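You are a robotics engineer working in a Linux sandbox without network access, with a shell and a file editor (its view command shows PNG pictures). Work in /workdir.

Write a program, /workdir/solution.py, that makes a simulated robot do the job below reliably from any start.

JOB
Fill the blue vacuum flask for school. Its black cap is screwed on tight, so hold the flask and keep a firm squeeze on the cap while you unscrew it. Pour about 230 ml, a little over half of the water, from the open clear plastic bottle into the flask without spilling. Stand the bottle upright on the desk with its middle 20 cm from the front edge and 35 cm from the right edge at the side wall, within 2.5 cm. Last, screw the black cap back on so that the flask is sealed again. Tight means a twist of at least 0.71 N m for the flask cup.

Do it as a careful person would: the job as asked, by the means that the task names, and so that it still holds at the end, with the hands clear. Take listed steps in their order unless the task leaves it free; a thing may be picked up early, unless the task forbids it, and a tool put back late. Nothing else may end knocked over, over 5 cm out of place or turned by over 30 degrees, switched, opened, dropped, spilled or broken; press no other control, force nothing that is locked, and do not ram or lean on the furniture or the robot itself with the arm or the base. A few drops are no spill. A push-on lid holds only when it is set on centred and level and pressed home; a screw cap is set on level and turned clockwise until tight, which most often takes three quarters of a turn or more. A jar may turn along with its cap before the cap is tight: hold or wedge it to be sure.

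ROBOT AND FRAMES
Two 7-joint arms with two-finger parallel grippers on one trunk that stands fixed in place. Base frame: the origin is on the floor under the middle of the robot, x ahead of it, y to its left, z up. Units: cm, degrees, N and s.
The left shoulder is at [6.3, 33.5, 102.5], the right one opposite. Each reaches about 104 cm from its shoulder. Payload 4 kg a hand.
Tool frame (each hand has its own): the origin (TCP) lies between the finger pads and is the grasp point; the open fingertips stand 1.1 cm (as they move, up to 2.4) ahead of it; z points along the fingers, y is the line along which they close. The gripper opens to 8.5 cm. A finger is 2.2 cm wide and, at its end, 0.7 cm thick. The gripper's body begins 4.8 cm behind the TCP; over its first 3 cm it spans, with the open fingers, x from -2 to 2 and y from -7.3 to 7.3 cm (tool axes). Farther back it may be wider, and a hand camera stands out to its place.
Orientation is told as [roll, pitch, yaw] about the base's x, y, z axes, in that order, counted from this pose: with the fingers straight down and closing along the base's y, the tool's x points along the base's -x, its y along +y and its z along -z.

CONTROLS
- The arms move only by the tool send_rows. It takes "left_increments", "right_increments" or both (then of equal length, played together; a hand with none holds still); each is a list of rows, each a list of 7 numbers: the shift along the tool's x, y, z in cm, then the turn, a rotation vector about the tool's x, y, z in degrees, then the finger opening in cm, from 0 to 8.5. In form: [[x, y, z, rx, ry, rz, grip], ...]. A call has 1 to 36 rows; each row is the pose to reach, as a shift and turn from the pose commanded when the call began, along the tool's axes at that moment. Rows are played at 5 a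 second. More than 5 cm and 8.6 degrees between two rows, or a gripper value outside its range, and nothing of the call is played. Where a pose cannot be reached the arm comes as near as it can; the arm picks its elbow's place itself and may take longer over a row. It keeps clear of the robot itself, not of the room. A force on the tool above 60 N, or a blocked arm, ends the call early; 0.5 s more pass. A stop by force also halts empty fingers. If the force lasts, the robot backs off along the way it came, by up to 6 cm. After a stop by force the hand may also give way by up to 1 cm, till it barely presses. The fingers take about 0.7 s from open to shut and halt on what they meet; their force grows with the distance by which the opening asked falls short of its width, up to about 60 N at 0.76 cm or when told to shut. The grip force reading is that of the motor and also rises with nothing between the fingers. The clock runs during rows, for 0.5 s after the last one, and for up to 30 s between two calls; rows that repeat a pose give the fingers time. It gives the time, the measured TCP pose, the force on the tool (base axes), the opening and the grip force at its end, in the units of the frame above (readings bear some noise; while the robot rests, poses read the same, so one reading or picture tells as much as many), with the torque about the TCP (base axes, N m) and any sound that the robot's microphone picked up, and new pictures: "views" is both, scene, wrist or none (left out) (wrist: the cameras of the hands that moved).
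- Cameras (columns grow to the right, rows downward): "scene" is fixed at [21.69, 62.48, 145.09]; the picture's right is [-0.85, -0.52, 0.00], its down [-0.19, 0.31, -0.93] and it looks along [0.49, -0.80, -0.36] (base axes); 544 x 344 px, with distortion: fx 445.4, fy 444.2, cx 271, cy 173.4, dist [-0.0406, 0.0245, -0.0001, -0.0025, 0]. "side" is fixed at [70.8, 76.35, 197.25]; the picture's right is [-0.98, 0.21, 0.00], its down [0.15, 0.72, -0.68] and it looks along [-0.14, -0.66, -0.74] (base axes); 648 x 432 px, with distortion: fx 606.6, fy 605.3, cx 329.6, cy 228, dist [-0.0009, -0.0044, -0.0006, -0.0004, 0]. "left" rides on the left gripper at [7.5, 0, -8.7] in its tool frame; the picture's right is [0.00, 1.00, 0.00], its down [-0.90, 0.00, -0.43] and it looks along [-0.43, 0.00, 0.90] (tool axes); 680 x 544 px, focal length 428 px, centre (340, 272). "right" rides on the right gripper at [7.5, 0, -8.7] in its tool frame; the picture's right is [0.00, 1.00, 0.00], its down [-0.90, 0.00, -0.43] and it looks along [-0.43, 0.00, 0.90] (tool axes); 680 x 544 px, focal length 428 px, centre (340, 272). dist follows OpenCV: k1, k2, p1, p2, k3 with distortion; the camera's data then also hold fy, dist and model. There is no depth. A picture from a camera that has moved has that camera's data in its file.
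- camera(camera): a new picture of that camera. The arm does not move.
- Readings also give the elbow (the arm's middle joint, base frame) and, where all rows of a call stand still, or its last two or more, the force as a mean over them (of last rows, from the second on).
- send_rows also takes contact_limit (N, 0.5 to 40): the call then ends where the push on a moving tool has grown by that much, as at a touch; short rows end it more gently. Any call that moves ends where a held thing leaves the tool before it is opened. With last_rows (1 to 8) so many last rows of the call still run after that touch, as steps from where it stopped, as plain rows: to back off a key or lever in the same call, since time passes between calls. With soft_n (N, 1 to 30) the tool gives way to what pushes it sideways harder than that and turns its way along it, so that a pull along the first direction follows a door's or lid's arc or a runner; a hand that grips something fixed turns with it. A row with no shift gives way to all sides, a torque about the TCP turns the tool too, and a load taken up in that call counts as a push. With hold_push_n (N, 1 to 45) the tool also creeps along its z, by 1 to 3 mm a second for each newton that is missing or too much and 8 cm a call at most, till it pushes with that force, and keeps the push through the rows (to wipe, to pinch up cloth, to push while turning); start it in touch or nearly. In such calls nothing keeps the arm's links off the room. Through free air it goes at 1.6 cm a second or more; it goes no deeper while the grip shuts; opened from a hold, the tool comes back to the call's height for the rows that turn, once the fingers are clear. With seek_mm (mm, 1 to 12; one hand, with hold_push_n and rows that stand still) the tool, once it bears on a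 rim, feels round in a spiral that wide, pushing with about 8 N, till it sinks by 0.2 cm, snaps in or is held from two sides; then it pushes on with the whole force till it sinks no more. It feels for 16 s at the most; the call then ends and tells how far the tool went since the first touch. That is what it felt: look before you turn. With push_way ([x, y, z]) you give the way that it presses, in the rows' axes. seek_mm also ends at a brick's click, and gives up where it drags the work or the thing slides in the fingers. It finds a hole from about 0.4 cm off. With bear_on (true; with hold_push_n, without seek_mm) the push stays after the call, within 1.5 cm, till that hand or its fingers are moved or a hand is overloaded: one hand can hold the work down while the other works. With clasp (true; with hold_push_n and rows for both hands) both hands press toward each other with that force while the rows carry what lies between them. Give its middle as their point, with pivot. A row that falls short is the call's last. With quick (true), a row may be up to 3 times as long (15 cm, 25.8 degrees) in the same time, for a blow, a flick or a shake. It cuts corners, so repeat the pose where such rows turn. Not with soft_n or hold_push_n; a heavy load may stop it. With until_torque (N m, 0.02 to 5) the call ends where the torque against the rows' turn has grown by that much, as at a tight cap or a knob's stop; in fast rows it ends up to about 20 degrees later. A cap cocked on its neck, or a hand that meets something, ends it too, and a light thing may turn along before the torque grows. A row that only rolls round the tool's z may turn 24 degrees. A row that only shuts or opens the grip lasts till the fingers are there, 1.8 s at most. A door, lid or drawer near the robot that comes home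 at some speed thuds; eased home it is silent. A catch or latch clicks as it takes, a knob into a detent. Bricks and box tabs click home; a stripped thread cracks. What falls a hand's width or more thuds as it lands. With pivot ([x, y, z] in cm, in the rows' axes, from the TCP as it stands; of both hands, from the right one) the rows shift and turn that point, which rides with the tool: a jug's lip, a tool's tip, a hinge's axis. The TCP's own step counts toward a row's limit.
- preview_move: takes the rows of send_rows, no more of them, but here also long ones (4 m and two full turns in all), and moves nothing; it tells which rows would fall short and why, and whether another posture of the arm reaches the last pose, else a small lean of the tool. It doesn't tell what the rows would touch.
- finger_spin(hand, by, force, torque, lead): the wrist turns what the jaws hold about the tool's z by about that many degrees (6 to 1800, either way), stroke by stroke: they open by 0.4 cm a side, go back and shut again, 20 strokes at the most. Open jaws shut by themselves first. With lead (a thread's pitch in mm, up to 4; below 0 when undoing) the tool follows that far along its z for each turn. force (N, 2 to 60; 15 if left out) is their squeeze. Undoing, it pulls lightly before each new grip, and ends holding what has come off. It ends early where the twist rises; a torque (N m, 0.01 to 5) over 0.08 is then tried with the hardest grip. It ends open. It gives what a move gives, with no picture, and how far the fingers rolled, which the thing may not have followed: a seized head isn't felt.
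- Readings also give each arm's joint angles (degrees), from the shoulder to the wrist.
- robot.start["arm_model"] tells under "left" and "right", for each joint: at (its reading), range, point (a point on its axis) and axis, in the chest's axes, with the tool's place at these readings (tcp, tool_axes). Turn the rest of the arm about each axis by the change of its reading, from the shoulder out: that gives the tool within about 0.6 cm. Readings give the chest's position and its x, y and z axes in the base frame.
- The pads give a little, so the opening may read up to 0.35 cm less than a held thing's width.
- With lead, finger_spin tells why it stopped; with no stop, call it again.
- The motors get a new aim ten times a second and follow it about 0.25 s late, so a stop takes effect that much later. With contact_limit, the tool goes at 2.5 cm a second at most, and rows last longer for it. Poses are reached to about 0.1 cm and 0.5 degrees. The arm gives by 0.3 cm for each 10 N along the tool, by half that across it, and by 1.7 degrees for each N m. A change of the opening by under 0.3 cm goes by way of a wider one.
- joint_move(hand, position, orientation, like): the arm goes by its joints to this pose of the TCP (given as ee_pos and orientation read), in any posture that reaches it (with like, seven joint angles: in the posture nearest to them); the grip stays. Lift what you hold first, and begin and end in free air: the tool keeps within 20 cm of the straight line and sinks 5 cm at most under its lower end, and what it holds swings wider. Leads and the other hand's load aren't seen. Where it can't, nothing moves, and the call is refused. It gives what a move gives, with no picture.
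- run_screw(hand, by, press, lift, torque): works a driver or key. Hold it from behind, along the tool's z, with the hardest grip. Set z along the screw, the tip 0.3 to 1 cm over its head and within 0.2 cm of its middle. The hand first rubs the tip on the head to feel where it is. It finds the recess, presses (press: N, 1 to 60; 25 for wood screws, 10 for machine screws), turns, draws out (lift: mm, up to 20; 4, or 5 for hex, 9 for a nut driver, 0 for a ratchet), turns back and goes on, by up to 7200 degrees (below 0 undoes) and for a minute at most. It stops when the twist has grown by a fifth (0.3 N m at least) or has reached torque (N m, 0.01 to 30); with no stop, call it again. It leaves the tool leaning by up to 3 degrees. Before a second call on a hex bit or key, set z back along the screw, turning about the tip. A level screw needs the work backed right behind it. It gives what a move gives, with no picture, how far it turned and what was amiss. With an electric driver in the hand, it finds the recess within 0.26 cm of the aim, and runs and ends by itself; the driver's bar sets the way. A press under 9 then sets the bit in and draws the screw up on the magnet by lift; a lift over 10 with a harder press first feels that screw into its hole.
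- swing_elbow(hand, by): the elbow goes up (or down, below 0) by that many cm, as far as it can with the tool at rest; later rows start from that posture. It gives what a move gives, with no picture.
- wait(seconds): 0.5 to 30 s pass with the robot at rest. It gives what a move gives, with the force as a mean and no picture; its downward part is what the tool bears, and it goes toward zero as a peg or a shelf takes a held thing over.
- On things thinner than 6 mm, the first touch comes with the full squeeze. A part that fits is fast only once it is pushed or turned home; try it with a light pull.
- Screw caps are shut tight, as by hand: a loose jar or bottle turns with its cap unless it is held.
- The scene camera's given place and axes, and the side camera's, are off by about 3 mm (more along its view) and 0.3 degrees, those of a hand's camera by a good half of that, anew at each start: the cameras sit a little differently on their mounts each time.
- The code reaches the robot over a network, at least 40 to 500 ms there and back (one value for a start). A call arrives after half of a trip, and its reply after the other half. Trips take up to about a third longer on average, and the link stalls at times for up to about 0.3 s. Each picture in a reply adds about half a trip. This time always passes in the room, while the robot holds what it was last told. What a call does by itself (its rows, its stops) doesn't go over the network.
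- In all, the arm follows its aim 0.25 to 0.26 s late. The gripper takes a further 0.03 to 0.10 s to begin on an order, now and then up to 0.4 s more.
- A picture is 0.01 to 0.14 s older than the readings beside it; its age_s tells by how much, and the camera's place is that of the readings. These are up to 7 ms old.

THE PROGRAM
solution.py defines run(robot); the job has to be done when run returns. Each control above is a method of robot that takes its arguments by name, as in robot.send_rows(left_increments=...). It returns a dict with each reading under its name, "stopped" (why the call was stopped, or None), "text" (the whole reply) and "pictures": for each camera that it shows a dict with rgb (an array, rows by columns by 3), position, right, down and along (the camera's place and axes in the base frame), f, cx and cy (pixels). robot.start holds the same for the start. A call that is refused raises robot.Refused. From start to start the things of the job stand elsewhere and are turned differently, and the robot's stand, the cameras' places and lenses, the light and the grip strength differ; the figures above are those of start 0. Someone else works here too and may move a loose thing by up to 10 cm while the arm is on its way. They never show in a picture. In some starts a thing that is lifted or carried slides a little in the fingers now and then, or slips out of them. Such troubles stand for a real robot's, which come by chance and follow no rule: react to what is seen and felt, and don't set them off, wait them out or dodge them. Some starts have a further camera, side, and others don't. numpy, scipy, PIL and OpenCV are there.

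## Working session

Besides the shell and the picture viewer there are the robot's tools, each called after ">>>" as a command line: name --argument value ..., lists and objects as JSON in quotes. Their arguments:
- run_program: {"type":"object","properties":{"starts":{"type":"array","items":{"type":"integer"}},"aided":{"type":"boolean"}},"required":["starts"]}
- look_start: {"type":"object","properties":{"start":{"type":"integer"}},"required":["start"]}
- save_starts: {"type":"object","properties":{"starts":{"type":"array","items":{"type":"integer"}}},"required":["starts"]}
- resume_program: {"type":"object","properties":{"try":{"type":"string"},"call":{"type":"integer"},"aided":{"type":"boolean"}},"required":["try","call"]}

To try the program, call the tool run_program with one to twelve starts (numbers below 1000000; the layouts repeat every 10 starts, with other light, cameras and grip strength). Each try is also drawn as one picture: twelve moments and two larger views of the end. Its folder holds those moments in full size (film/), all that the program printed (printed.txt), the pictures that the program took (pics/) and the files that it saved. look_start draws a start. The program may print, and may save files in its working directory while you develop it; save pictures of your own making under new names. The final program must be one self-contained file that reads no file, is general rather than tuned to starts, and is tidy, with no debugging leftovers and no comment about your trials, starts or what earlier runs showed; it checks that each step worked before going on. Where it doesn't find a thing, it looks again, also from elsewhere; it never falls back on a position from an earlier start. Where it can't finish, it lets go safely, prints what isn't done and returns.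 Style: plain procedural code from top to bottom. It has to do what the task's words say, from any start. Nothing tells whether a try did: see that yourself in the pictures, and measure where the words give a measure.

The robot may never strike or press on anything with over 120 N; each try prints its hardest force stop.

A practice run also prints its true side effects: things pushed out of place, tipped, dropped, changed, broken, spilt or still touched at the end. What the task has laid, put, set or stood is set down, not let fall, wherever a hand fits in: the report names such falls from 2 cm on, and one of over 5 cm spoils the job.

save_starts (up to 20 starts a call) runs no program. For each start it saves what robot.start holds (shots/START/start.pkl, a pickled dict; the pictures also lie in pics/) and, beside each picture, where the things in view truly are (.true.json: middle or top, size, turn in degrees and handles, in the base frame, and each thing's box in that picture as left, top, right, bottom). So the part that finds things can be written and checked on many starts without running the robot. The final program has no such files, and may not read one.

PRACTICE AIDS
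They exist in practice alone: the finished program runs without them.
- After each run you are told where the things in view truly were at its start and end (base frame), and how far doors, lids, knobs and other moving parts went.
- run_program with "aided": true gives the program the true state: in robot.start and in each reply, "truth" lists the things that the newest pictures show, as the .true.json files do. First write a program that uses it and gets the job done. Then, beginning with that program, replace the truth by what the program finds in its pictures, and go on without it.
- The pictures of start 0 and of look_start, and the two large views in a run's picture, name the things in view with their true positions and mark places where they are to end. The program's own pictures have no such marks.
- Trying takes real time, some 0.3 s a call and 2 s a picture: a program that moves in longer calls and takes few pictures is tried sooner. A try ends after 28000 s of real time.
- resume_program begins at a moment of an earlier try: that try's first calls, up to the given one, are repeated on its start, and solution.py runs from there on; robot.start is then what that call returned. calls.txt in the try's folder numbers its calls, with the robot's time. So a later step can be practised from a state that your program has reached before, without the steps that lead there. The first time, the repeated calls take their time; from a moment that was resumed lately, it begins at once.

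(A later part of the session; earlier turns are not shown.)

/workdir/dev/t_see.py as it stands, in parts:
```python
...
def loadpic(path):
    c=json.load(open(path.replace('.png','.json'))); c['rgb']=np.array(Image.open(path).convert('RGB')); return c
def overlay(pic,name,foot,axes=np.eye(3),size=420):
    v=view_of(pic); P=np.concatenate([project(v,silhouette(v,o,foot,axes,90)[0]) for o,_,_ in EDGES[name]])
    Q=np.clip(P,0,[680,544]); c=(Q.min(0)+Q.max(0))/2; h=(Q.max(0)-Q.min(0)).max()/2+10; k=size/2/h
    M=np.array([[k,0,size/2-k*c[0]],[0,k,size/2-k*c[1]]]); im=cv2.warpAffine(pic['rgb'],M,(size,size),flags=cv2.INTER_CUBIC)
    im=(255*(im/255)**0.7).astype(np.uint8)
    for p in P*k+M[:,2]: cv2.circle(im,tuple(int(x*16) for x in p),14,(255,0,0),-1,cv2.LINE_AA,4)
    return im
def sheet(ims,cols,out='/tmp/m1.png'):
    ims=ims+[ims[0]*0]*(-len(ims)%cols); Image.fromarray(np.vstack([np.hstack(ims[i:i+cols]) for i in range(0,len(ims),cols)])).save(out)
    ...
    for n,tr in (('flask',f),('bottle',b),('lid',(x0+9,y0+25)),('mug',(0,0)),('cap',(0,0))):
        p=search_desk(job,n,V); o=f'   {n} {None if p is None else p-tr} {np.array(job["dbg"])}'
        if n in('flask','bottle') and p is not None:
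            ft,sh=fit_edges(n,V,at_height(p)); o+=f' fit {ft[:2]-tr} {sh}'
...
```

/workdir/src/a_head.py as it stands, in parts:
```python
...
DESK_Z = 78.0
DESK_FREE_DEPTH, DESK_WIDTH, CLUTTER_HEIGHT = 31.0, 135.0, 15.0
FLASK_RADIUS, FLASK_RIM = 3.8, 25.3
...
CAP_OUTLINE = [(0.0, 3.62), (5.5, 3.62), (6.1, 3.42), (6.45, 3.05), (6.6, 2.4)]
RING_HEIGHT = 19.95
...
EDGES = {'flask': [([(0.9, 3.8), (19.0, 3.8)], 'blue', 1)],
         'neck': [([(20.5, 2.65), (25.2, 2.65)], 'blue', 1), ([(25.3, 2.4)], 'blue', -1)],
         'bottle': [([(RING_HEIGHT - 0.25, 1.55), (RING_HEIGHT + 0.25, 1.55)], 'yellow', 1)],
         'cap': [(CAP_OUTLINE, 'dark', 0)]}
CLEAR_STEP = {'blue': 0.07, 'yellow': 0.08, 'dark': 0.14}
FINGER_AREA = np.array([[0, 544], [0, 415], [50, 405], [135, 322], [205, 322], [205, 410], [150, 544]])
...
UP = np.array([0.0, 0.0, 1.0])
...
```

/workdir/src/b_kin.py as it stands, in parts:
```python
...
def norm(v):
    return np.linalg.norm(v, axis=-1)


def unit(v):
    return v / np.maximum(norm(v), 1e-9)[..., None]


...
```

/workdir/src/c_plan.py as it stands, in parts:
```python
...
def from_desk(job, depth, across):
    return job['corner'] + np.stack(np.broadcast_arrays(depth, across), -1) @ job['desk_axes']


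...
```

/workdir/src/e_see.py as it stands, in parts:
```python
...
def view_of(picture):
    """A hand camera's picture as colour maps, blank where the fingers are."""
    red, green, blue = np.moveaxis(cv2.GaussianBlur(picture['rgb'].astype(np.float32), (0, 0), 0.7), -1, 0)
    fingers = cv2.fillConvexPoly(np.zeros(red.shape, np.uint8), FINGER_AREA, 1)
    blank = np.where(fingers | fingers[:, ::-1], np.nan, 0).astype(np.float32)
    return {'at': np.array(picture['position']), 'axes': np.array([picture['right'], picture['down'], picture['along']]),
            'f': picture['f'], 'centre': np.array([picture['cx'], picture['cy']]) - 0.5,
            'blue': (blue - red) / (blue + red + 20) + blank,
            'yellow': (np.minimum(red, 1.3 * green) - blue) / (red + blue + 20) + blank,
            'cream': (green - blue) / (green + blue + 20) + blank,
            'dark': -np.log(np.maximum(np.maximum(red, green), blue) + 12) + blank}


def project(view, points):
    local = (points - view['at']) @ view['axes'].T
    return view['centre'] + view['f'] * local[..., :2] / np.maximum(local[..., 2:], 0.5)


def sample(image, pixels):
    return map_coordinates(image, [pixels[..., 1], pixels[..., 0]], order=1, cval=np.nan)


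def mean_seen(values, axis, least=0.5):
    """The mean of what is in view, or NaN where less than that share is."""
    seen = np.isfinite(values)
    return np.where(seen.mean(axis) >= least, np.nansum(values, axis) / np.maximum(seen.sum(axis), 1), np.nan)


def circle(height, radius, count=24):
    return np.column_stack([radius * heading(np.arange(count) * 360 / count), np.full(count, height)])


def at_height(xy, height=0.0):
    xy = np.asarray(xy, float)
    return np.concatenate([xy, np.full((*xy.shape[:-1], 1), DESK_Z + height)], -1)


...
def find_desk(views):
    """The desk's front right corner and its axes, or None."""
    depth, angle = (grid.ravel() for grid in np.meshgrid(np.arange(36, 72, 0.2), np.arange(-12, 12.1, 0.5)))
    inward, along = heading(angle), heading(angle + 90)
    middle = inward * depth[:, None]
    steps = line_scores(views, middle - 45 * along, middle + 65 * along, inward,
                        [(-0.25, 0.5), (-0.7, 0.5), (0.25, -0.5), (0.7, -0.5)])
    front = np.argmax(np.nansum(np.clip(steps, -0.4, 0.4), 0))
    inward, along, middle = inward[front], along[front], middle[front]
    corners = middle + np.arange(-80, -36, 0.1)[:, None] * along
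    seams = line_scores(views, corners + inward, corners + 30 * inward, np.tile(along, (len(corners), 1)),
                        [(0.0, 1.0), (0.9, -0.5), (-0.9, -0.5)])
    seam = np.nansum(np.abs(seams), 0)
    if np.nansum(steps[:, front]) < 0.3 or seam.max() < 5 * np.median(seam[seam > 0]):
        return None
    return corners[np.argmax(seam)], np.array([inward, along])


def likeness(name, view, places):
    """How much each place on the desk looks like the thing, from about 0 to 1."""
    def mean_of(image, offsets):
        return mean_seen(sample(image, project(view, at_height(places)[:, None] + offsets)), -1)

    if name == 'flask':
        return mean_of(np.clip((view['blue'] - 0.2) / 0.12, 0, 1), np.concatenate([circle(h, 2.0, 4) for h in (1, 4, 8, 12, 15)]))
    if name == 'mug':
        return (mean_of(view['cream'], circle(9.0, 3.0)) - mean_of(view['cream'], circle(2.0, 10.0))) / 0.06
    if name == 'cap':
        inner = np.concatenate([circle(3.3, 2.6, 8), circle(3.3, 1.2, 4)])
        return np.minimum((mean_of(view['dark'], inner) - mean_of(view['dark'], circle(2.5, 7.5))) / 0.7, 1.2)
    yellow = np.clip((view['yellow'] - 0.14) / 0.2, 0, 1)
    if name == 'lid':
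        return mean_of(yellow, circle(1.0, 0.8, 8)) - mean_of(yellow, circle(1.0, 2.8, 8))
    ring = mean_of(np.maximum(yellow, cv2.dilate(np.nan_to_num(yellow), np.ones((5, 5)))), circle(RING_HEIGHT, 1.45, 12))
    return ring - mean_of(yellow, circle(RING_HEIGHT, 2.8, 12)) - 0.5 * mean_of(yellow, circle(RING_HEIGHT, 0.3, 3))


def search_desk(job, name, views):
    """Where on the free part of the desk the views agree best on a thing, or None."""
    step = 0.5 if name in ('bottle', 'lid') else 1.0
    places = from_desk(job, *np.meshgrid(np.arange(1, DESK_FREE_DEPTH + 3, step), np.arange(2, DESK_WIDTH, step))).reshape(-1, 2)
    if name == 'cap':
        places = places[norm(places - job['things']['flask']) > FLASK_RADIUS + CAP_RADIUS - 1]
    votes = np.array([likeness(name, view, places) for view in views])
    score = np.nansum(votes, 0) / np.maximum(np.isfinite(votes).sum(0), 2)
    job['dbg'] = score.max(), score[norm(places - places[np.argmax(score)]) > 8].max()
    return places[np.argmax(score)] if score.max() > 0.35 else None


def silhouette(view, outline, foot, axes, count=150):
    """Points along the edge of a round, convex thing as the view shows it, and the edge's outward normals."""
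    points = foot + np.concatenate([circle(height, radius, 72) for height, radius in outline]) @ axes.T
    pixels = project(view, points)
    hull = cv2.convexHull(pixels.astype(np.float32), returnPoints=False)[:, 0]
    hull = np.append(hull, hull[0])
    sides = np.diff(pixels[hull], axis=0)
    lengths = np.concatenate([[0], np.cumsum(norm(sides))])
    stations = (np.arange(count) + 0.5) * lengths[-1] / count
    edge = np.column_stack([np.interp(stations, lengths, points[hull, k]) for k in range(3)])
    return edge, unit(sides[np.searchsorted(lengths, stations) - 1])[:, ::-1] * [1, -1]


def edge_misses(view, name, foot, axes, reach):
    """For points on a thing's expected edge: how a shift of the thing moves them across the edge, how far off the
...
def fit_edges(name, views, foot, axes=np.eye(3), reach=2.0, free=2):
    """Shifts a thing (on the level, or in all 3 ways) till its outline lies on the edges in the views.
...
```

View /tmp/m1.png

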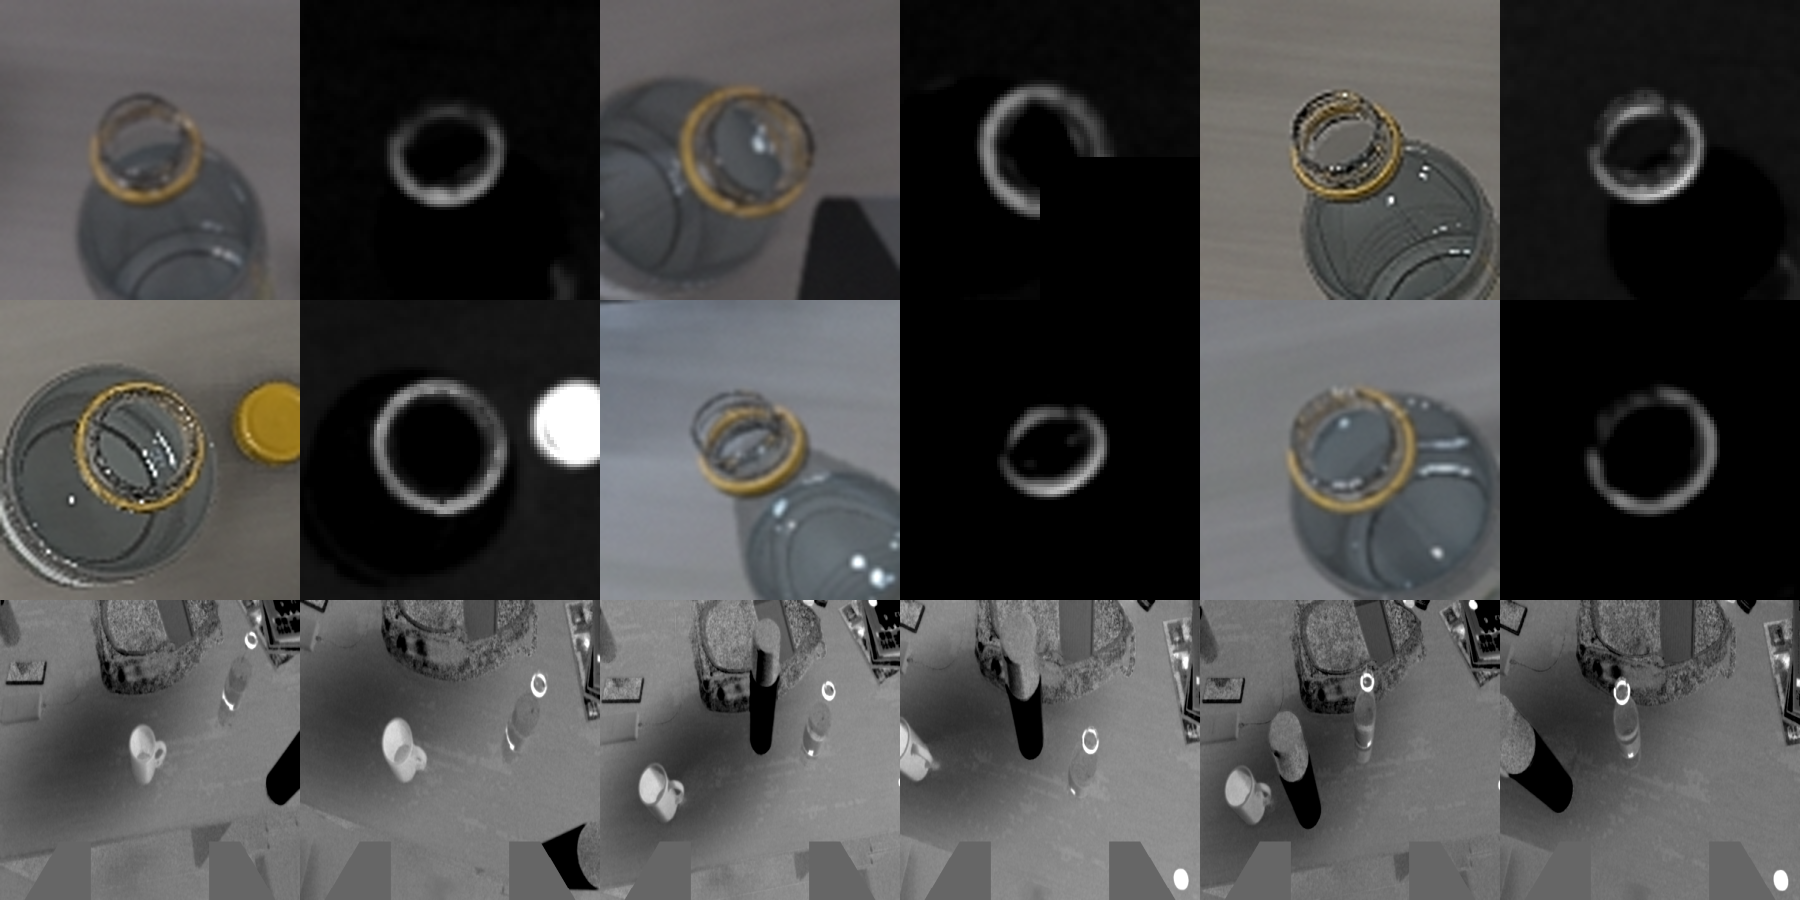

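```bash
cd /workdir && python - <<'E'
s=open('src/e_see.py').read()
a=s.index("def likeness"); b=s.index("def silhouette")
s=s[:a]+'''def likeness(name, view, places):
    """How much each place on the desk looks like the thing, from about 0 to 1."""
    def look(image, offsets):
        return sample(image, project(view, at_height(places)[:, None] + offsets))

    def contrast(image, inside, outside):
        return mean_seen(look(image, inside), -1) - mean_seen(look(image, outside), -1, 0.3)

    def beyond_usual(colour, span):
        return np.clip((view[colour] - np.nanmedian(view[colour])) / span, -0.3, 1)

    if name == 'flask':
        facing = 3.0 * unit(view['at'][:2] - places)
        stripe = at_height(facing, -DESK_Z)[:, None] + np.concatenate([circle(h, 1.0, 3) for h in (1.5, 5, 9, 13, 17)])
        return mean_seen(look(np.clip((view['blue'] - 0.18) / 0.1, 0, 1), stripe), -1)
    if name == 'mug':
        return contrast(beyond_usual('cream', 0.05), np.concatenate([circle(9.0, 3.3, 12), circle(3.0, 3.0, 12)]), circle(5.0, 8.5))
    if name == 'cap':
        inside = np.concatenate([circle(3.3, 2.6, 8), circle(3.3, 1.2, 4)])
        dark = np.clip(beyond_usual('dark', 0.6), 0, 1)
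        return mean_seen(look(dark, inside), -1) - 1.3 * mean_seen(look(dark, circle(3.0, 7.0)), -1, 0.3)
    yellow = beyond_usual('yellow', 0.22)
    if name == 'lid':
        return contrast(yellow, circle(1.0, 0.8, 8), circle(1.0, 2.8, 8))
    ring = look(np.maximum(yellow, cv2.dilate(np.nan_to_num(yellow), np.ones((5, 5)))), circle(RING_HEIGHT, 1.45, 12))
    around = look(np.maximum(yellow, 0), np.concatenate([circle(RING_HEIGHT, 2.8, 12), circle(RING_HEIGHT, 0.3, 6)]))
    return mean_seen(ring, -1) - 1.5 * mean_seen(around, -1)


def search_desk(job, name, views):
    """Where on the free part of the desk the views agree best on a thing, or None."""
    step = 0.5 if name in ('bottle', 'lid') else 1.0
    places = from_desk(job, *np.meshgrid(np.arange(1, DESK_FREE_DEPTH + 3, step), np.arange(2, DESK_WIDTH, step))).reshape(-1, 2)
    if name == 'cap':
        places = places[np.min([norm(places - job['things'][other]) for other in ('flask', 'mug') if other in job['things']], 0) > 6]
    votes = np.array([likeness(name, view, places) for view in views])
    mean = np.nansum(votes, 0) / np.maximum(np.isfinite(votes).sum(0), 2)
    score = (mean + np.sort(np.nan_to_num(votes), 0)[-2]) / 2
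    job['dbg'] = score.max(), score[norm(places - places[np.argmax(score)]) > 8].max()
    return places[np.argmax(score)] if score.max() > 0.35 else None


'''+s[b:]
s=s.replace("return corners[np.argmax(seam)], np.array([inward, along])","return corners[np.argmax(seam)] - SEAM_WIDTH * along, np.array([inward, along])")
s=s.replace("np.arange(-12, 12.1, 0.5)","np.arange(-10, 10.1, 0.25)")
open('src/e_see.py','w').write(s)
s=open('src/a_head.py').read()
s=s.replace("DESK_FREE_DEPTH, DESK_WIDTH, CLUTTER_HEIGHT = 31.0, 135.0, 15.0","DESK_FREE_DEPTH, DESK_WIDTH, CLUTTER_HEIGHT, SEAM_WIDTH = 31.0, 135.0, 15.0, 0.6")
s=s.replace("""         'cap': [(CAP_OUTLINE, 'dark', 0)]}""","""         'cap': [(CAP_OUTLINE, 'dark', 0)],
         'mug': [([(0.5, 3.8), (9.3, 4.1)], 'cream', 1)]}""").replace("'dark': 0.14}","'dark': 0.14, 'cream': 0.025}")
open('src/a_head.py','w').write(s)
s=open('dev/t_see.py').read()
s=s.replace("if n in('flask','bottle') and p","if n=='mug' and p is not None: job['things']['mug']=p\n        if n in('flask','bottle','mug') and p").replace("{None if p is None else p-tr}","{None if p is None else (p-tr).round(1)}")
open('dev/t_see.py','w').write(s)
E
OMP_NUM_THREADS=1 python dev/t_see.py
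cat > /tmp/v.py <<'E'
exec(open('/workdir/dev/t_see.py').read().split("if __name__")[0])
ims=[]
for path,name,xy,h in [('004_start8/pics/003_left','flask',(71.3,16),0),('004_start8/pics/008_right','flask',(71.3,16),0),('004_start8/pics/008_right','cap',(71.3,16),19.9),('006_start8/pics/035_right','cap',(71.3,16),20.7),('006_start8/pics/056_right','neck',(71.3,16.05),0),('009_start8/pics/080_right','neck',(71.3,16.05),0),('007_start8/pics/071_right','bottle',(63.5,-16.7),0),('007_start8/pics/076_right','bottle',(63.5,-16.7),0)]:
    p=loadpic(f'/workdir/runs/{path}.png'); v=view_of(p)
    ft,sh=fit_edges(name,[v],at_height(np.array(xy)+[.5,-.4],h),reach=1.2); print(path,name,ft-at_height(xy,h),sh,end=' | ')
    f3,s3=fit_edges(name,[v],ft,reach=1.0,free=3); print(f3-at_height(xy,h),s3)
    ims.append(overlay(p,name,ft,size=470))
sheet(ims,4)
E
python /tmp/v.py
```

```text
20 desk (array([-0.83,  0.41]), array([ 1.  , -0.01])) 4.5s
   flask [0.6 0.2] [0.99 0.41] fit [-0.45  0.31] [0.86 0.72 0.77 0.93]   bottle [-0.3  0.1] [0.9  0.24] fit [0.11 0.08] [0.93 0.92 0.45 0.3 ]   lid [-0.5  0.5] [0.93 0.32]   mug [71. 50.] [0.97 0.28] fit [70.66 49.37] [0.72 0.77  nan  nan]   cap [ 90. -27.] [0.4  0.33] 6.6s
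21 desk (array([0. , 0.2]), array([1., 0.])) 4.6s
   flask [ 0.  -0.1] [0.86 0.15] fit [0.11 0.2 ] [1.   1.   0.99 0.59]   bottle [-0.1  0.1] [0.78 0.15] fit [0.  0.2] [ nan  nan 0.67 0.82]   lid [-1.   1.5] [0.36 0.33]   mug [61. 31.] [1.04 0.19] fit [60.5  30.89] [0.72 0.87  nan 0.69]   cap [ 68. -17.] [0.43 0.32] 6.6s
22 desk (array([-0.22,  0.05]), array([ 1., -0.])) 4.1s
   flask [1.9 0.1] [0.86 0.38] fit [-0.05 -0.07] [0.99 1.   0.99 0.83]   bottle [-0.2  0. ] [0.95 0.23] fit [ 0.03 -0.28] [0.86 0.91 0.97 0.98]   lid [ 0.  -0.5] [0.76 0.3 ]   mug [71. 29.] [0.97 0.3 ] fit [70.68 28.91] [0.63 0.76 0.89 0.78]   cap [70. 23.] [0.45 0.32] 6.0s
23 desk (array([ 0. , -0.1]), array([1., 0.])) 4.5s
   flask [1.4 0.1] [0.97 0.74] fit [ 0.03 -0.03] [1.   0.88 0.97 0.96]   bottle [-0.2 -0.1] [0.88 0.2 ] fit [0.02 0.12] [ nan  nan 0.89 0.92]   lid [0. 0.] [0.94 0.24]   mug [78. 44.] [0.85 0.2 ] fit [77.25 43.72] [0.7  0.69  nan  nan]   cap [76. 38.] [0.36 0.32] 7.0s
24 desk (array([0.64, 0.23]), array([1., 0.])) 4.4s
   flask [0.9 0.2] [0.81 0.13] fit [ 0.15 -0.04] [0.83 0.67 0.6  0.82]   bottle [ 0.2 -0.1] [0.93 0.17] fit [0.1  0.05] [0.96 0.9  1.    nan]   lid [0.5 0. ] [0.96 0.3 ]   mug [66. 52.] [0.89 0.19] fit [65.58 52.07] [0.68 0.72  nan  nan]   cap None [0.32 0.3 ] 6.2s
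25 desk (array([ 0.22, -0.37]), array([1., 0.])) 4.5s
   flask [0.4 1. ] [0.97 0.39] fit [0.12 0.2 ] [0.94 0.82 0.73 0.97]   bottle [0.  0.1] [0.94 0.16] fit [-0.03 -0.02] [0.97 0.88 1.   0.94]   lid [0.  0.5] [0.93 0.35]   mug [66. 56.] [0.81 0.19] fit [65.46 55.53] [0.66 0.86  nan  nan]   cap [65. 50.] [0.42 0.32] 6.6s
26 desk (array([0.64, 0.21]), array([1.  , 0.01])) 4.2s
   flask None [0.28 0.1 ]   bottle [0.3 0.2] [0.82 0.19] fit [0.17 0.25] [ nan 1.   0.82 0.91]   lid [0. 0.] [0.92 0.27]   mug [69. 44.] [0.76 0.32] fit [68.4  44.17] [0.84 0.84  nan  nan]   cap None [0.34 0.33] 6.0s
27 desk (array([ 0. , -0.2]), array([1., 0.])) 3.8s
   flask [-0.7  1. ] [0.91 0.34] fit [-0.18  0.02] [0.87 0.82  nan  nan]   bottle [-0.3 -0.3] [0.98 0.18] fit [-0.22 -0.04] [0.98 0.99  nan  nan]   lid [-0.5  0. ] [0.93 0.19]   mug [65. 56.] [0.41 0.24] fit [66.08 57.95] [0.26 0.19  nan  nan]   cap None [0.28 0.24] 5.4s
28 desk (array([-0.63,  0.05]), array([ 1.  , -0.01])) 4.2s
   flask [0.7 0. ] [0.88 0.49] fit [-0.33  0.05] [0.71 0.23 0.95 0.87]   bottle [-0.5  0.2] [0.76 0.14] fit [-0.49 -0.02] [ nan 0.14 0.71 0.74]   lid [ 0.  -0.5] [0.95 0.32]   mug [66. 34.] [0.84 0.2 ] fit [65.78 34.17] [0.67 0.83  nan  nan]   cap None [0.32 0.31] 6.0s
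29 desk (array([ 0.4, -0.1]), array([1., 0.])) 3.8s
   flask [0.2 1. ] [0.95 0.41] fit [0.26 0.33] [0.93 0.85 1.   0.98]   bottle [0.3 0.2] [0.89 0.2 ] fit [0.1  0.16] [0.96 0.85 0.91 0.73]   lid [0.5 0.5] [0.96 0.3 ]   mug [61. 37.] [1.02 0.19] fit [60.74 37.64] [0.72 0.84  nan  nan]   cap None [0.32 0.27] 5.6s
30 desk (array([-0.02, -0.15]), array([ 1., -0.])) 4.6s
   flask [0.6 0.2] [0.97 0.42] fit [0.34 0.23] [1.   0.93 0.78 0.94]   bottle [-0.3  0.1] [0.92 0.2 ] fit [-0.02  0.38] [0.94 0.95 0.75 0.48]   lid [0.  0.5] [0.92 0.31]   mug [71. 49.] [0.87 0.18] fit [70.73 48.86] [0.69 0.8   nan  nan]   cap None [0.32 0.31] 6.7s
37 desk (array([ 0.4, -0.2]), array([1., 0.])) 4.1s
   flask [0.3 2. ] [0.72 0.26] fit [0.43 0.14] [0.83 0.75  nan  nan]   bottle [0.2 0.2] [0.94 0.14] fit [ 0.28 -0.04] [0.98 0.92  nan  nan]   lid [0.5 0. ] [0.89 0.18]   mug [66. 57.] [0.44 0.21] fit [66.16 59.27] [0.6  0.27  nan  nan]   cap None [0.24 0.2 ] 6.0s
004_start8/pics/003_left flask [ 0.   -0.07  0.  ] [0.8] | [-0.02 -0.04  0.36] [0.73]
004_start8/pics/008_right flask [-0.03  0.12  0.  ] [0.63] | [-0.1  -0.08  1.09] [0.61]
004_start8/pics/008_right cap [-0.09  0.06  0.  ] [0.8] | [-0.08  0.17 -0.13] [0.78]
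006_start8/pics/035_right cap [ 0.1  -0.36  0.  ] [0.67] | [-0.09  0.38 -1.14] [0.87]
006_start8/pics/056_right neck [-0.16  0.09  0.  ] [0.58] | [-0.27 -0.23  0.35] [0.56]
009_start8/pics/080_right neck [0.06 0.48 0.  ] [0.66] | [0.02 0.26 0.43] [0.64]
007_start8/pics/071_right bottle [1.33 0.02 0.  ] [0.99] | [ 3.58 -0.23  0.1 ] [0.93]
007_start8/pics/076_right bottle [ 0.78 -0.03  0.  ] [0.78] | [ 3.36 -0.99  0.26] [0.92]
```

View /tmp/m1.png

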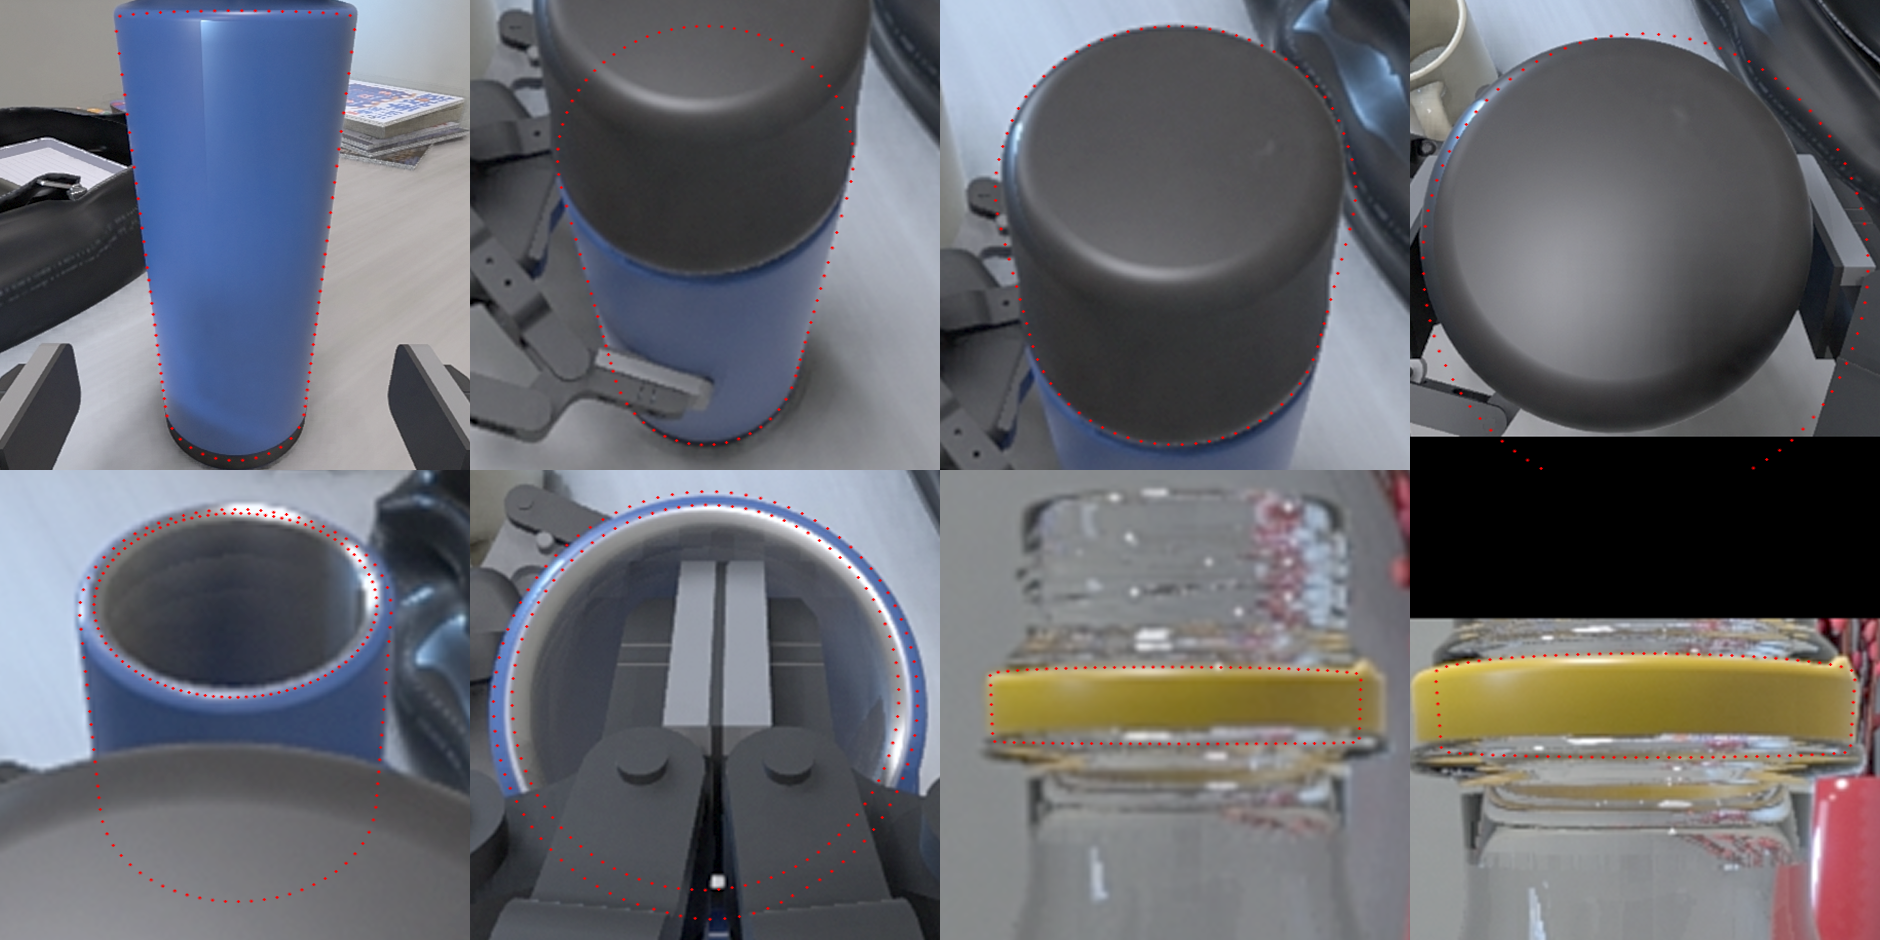

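```bash
cd /workdir && grep -E "^(full|t[0-9]|[0-9]+ |end|back)" runs/008_start8/printed.txt | cut -c1-75; cat > /tmp/v.py <<'E'
exec(open('/workdir/dev/t_see.py').read().split("if __name__")[0])
from scipy.optimize import minimize
def tcp(p):
    r,d,a=(np.array(p[k]) for k in('right','down','along')); x=-.902*d-.431*a; z=-.431*d+.902*a
    return np.array(p['position'])-7.5*x+8.7*z
def L(n): return loadpic(f'/workdir/runs/{n}.png')
def calib(name,make,x0,items):
    V=[(view_of(p),ft) for p,ft in items]
    def cost(x,show=False):
        EDGES[name]=make(x); c=0
        for v,ft in V:
            f,sh=fit_edges(name,[v],ft,reach=0.5); _,m,cl=edge_misses(v,name,f,np.eye(3),0.4)
            c+=1-np.mean(cl*np.exp(-(m/0.06)**2))+0.3*((f-ft)**2).sum()
            if show: print('   ',f-ft,sh)
        return c
    r=minimize(cost,x0,method='Nelder-Mead',options=dict(maxfev=130,initial_simplex=np.vstack([x0,x0-0.12*np.eye(len(x0))])))
    print(name,r.x,r.fun,cost(np.array(x0))); cost(r.x,True)
    return [overlay(p,name,fit_edges(name,[v],ft,reach=0.5)[0],size=380) for (p,_),(v,ft) in zip(items,V)]
F=np.array([71.3,16.]); p35=L('006_start8/pics/035_right'); p48=L('006_start8/pics/048_right'); print(tcp(p35),tcp(p48))
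ims=calib('cap',lambda x:[([(0,x[0]),(x[1],x[2]),((x[1]+6.6)/2+0.12,x[2]-0.2),(6.5,x[3]),(6.6,2)],'dark',0)],np.array([3.62,5.7,3.4,2.8]),
 [(L('004_start8/pics/008_right'),at_height(F,19.9)),(p48,tcp(p48)-3.98*UP)])
ims+=calib('neck',lambda x:[([(20.5,x[0]),(25.15,x[0])],'blue',1),([(25.3,x[1])],'blue',-1)],np.array([2.75,2.5]),
 [(L('006_start8/pics/056_right'),at_height(F)),(L('009_start8/pics/080_right'),at_height(F)),(L('009_start8/pics/090_right'),at_height(F))])
ims+=calib('bottle',lambda x:[([(x[0],x[2]),(x[1],x[2])],'yellow',1)],np.array([19.75,20.2,1.55]),
 [(L('007_start8/pics/071_right'),at_height([63.5,-16.7])),(L('007_start8/pics/076_right'),at_height([63.5,-16.7]))])
ims+=calib('flask',lambda x:[([(x[0],x[2]),(x[1],x[2])],'blue',1)],np.array([1.2,19.2,3.8]),
 [(L('004_start8/pics/003_left'),at_height(F)),(L('004_start8/pics/008_right'),at_height(F))])
sheet(ims,5)
E
python /tmp/v.py
```

```text
full W [-0.12, 0.17, -4.06] [0.0, 0.02, 0.02] L [-0.42, 0.41, 2.5] []
full W [0.08, -0.06, -4.16] [-0.01, -0.01, 0.01] L [-0.21, 0.28, 2.38] []
full W [-0.04, 0.07, -4.13] [0.02, 0.02, -0.05] L [-0.24, 0.01, 2.74] []
50 t=161.9 right p=[ 74.3    7.98 100.88] dp=[ 0.06  0.06 -0.06] dr=[0.19 0
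t50 W [-0.05, 0.09, -4.12] [0.17, 0.06, 0.02] L [-0.16, 0.25, 2.57] []
56 [-0.06, 0.1, -4.05] []
t56 W [-0.3, 0.0, -4.33] [0.16, 0.04, -0.02] L [-0.03, 0.21, 2.86] []
60 [0.11, 0.22, -3.82] []
t60 W [0.09, 0.27, -3.85] [0.17, 0.06, 0.0] L [-0.12, 0.03, 2.57] []
64 [-0.24, 0.07, -3.96] []
t64 W [0.29, 0.32, -4.14] [0.17, 0.05, -0.02] L [-0.07, 0.27, 2.71] []
68 [-0.21, -0.03, -4.16] []
t68 W [0.13, 0.33, -4.07] [0.21, 0.09, 0.01] L [-0.28, 0.21, 2.63] []
71 [0.11, 0.11, -4.08] []
t71 W [-0.15, -0.1, -4.23] [0.19, 0.05, 0.01] L [-0.13, 0.24, 2.74] []
74 [-0.21, 0.32, -4.33] []
t74 W [0.0, 0.32, -4.11] [0.17, 0.07, 0.0] L [-0.23, 0.21, 2.52] []
77 [0.15, -0.08, -4.23] []
t77 W [-0.08, 0.12, -4.14] [0.19, 0.05, 0.0] L [0.0, 0.06, 2.47] []
79 [0.08, -0.08, -4.31] []
t79 W [0.13, 0.0, -3.99] [0.15, 0.07, 0.01] L [0.04, 0.27, 2.49] []
81 [0.08, -0.09, -3.88] []
t81 W [-0.36, 0.26, -3.72] [0.16, 0.06, 0.0] L [0.07, 0.14, 2.41] []
83 [0.18, 0.09, -3.76] []
t83 W [0.04, 0.04, -3.5] [0.17, 0.08, -0.02] L [-0.18, 0.24, 2.41] []
85 [0.02, -0.2, -3.09] []
t85 W [-0.18, 0.25, -3.0] [0.09, 0.03, 0.01] L [-0.26, 0.07, 2.46] []
87 [-0.07, -0.34, -2.59] []
t87 W [0.1, 0.14, -2.61] [0.06, 0.02, 0.0] L [-0.12, 0.02, 2.32] []
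89 [0.41, -0.11, -2.26] []
t89 W [0.08, 0.04, -2.35] [0.09, 0.04, 0.01] L [-0.16, 0.45, 2.22] []
end W [-0.04, -0.05, -2.14] [0.03, 0.07, 0.01] L [-0.07, 0.52, 2.29] []
back W [0.08, 0.0, -1.86] [0.1, 0.05, -0.02] L [-0.3, 0.52, 2.38] []
back W [-0.05, 0.06, -2.08] [0.09, 0.02, -0.01] L [-0.18, 0.6, 2.16] []
[ 71.25  15.93 101.94] [ 71.24  15.94 102.63]
cap [3.57 5.72 3.44 2.72] 0.6501526930640029 0.8001478294255384
    [-0.15  0.12  0.  ] [0.82]
    [-0.13  0.27  0.  ] [0.85]
neck [2.73 2.5 ] 2.0663464320513105 2.102417182449226
    [-0.1   0.17  0.  ] [0.57]
    [0.05 0.43 0.  ] [0.64]
    [-0.55  0.17  0.  ] [0.41]
bottle [19.82 20.13  1.53] 0.41207327378104575 1.5113613601877762
    [0.09 0.19 0.  ] [1.]
    [0.13 0.17 0.  ] [0.99]
flask [ 1.21 19.2   3.81] 0.906108187175357 0.9187871426381146
    [ 0.01 -0.07  0.  ] [0.85]
    [-0.03  0.07  0.  ] [0.63]
```

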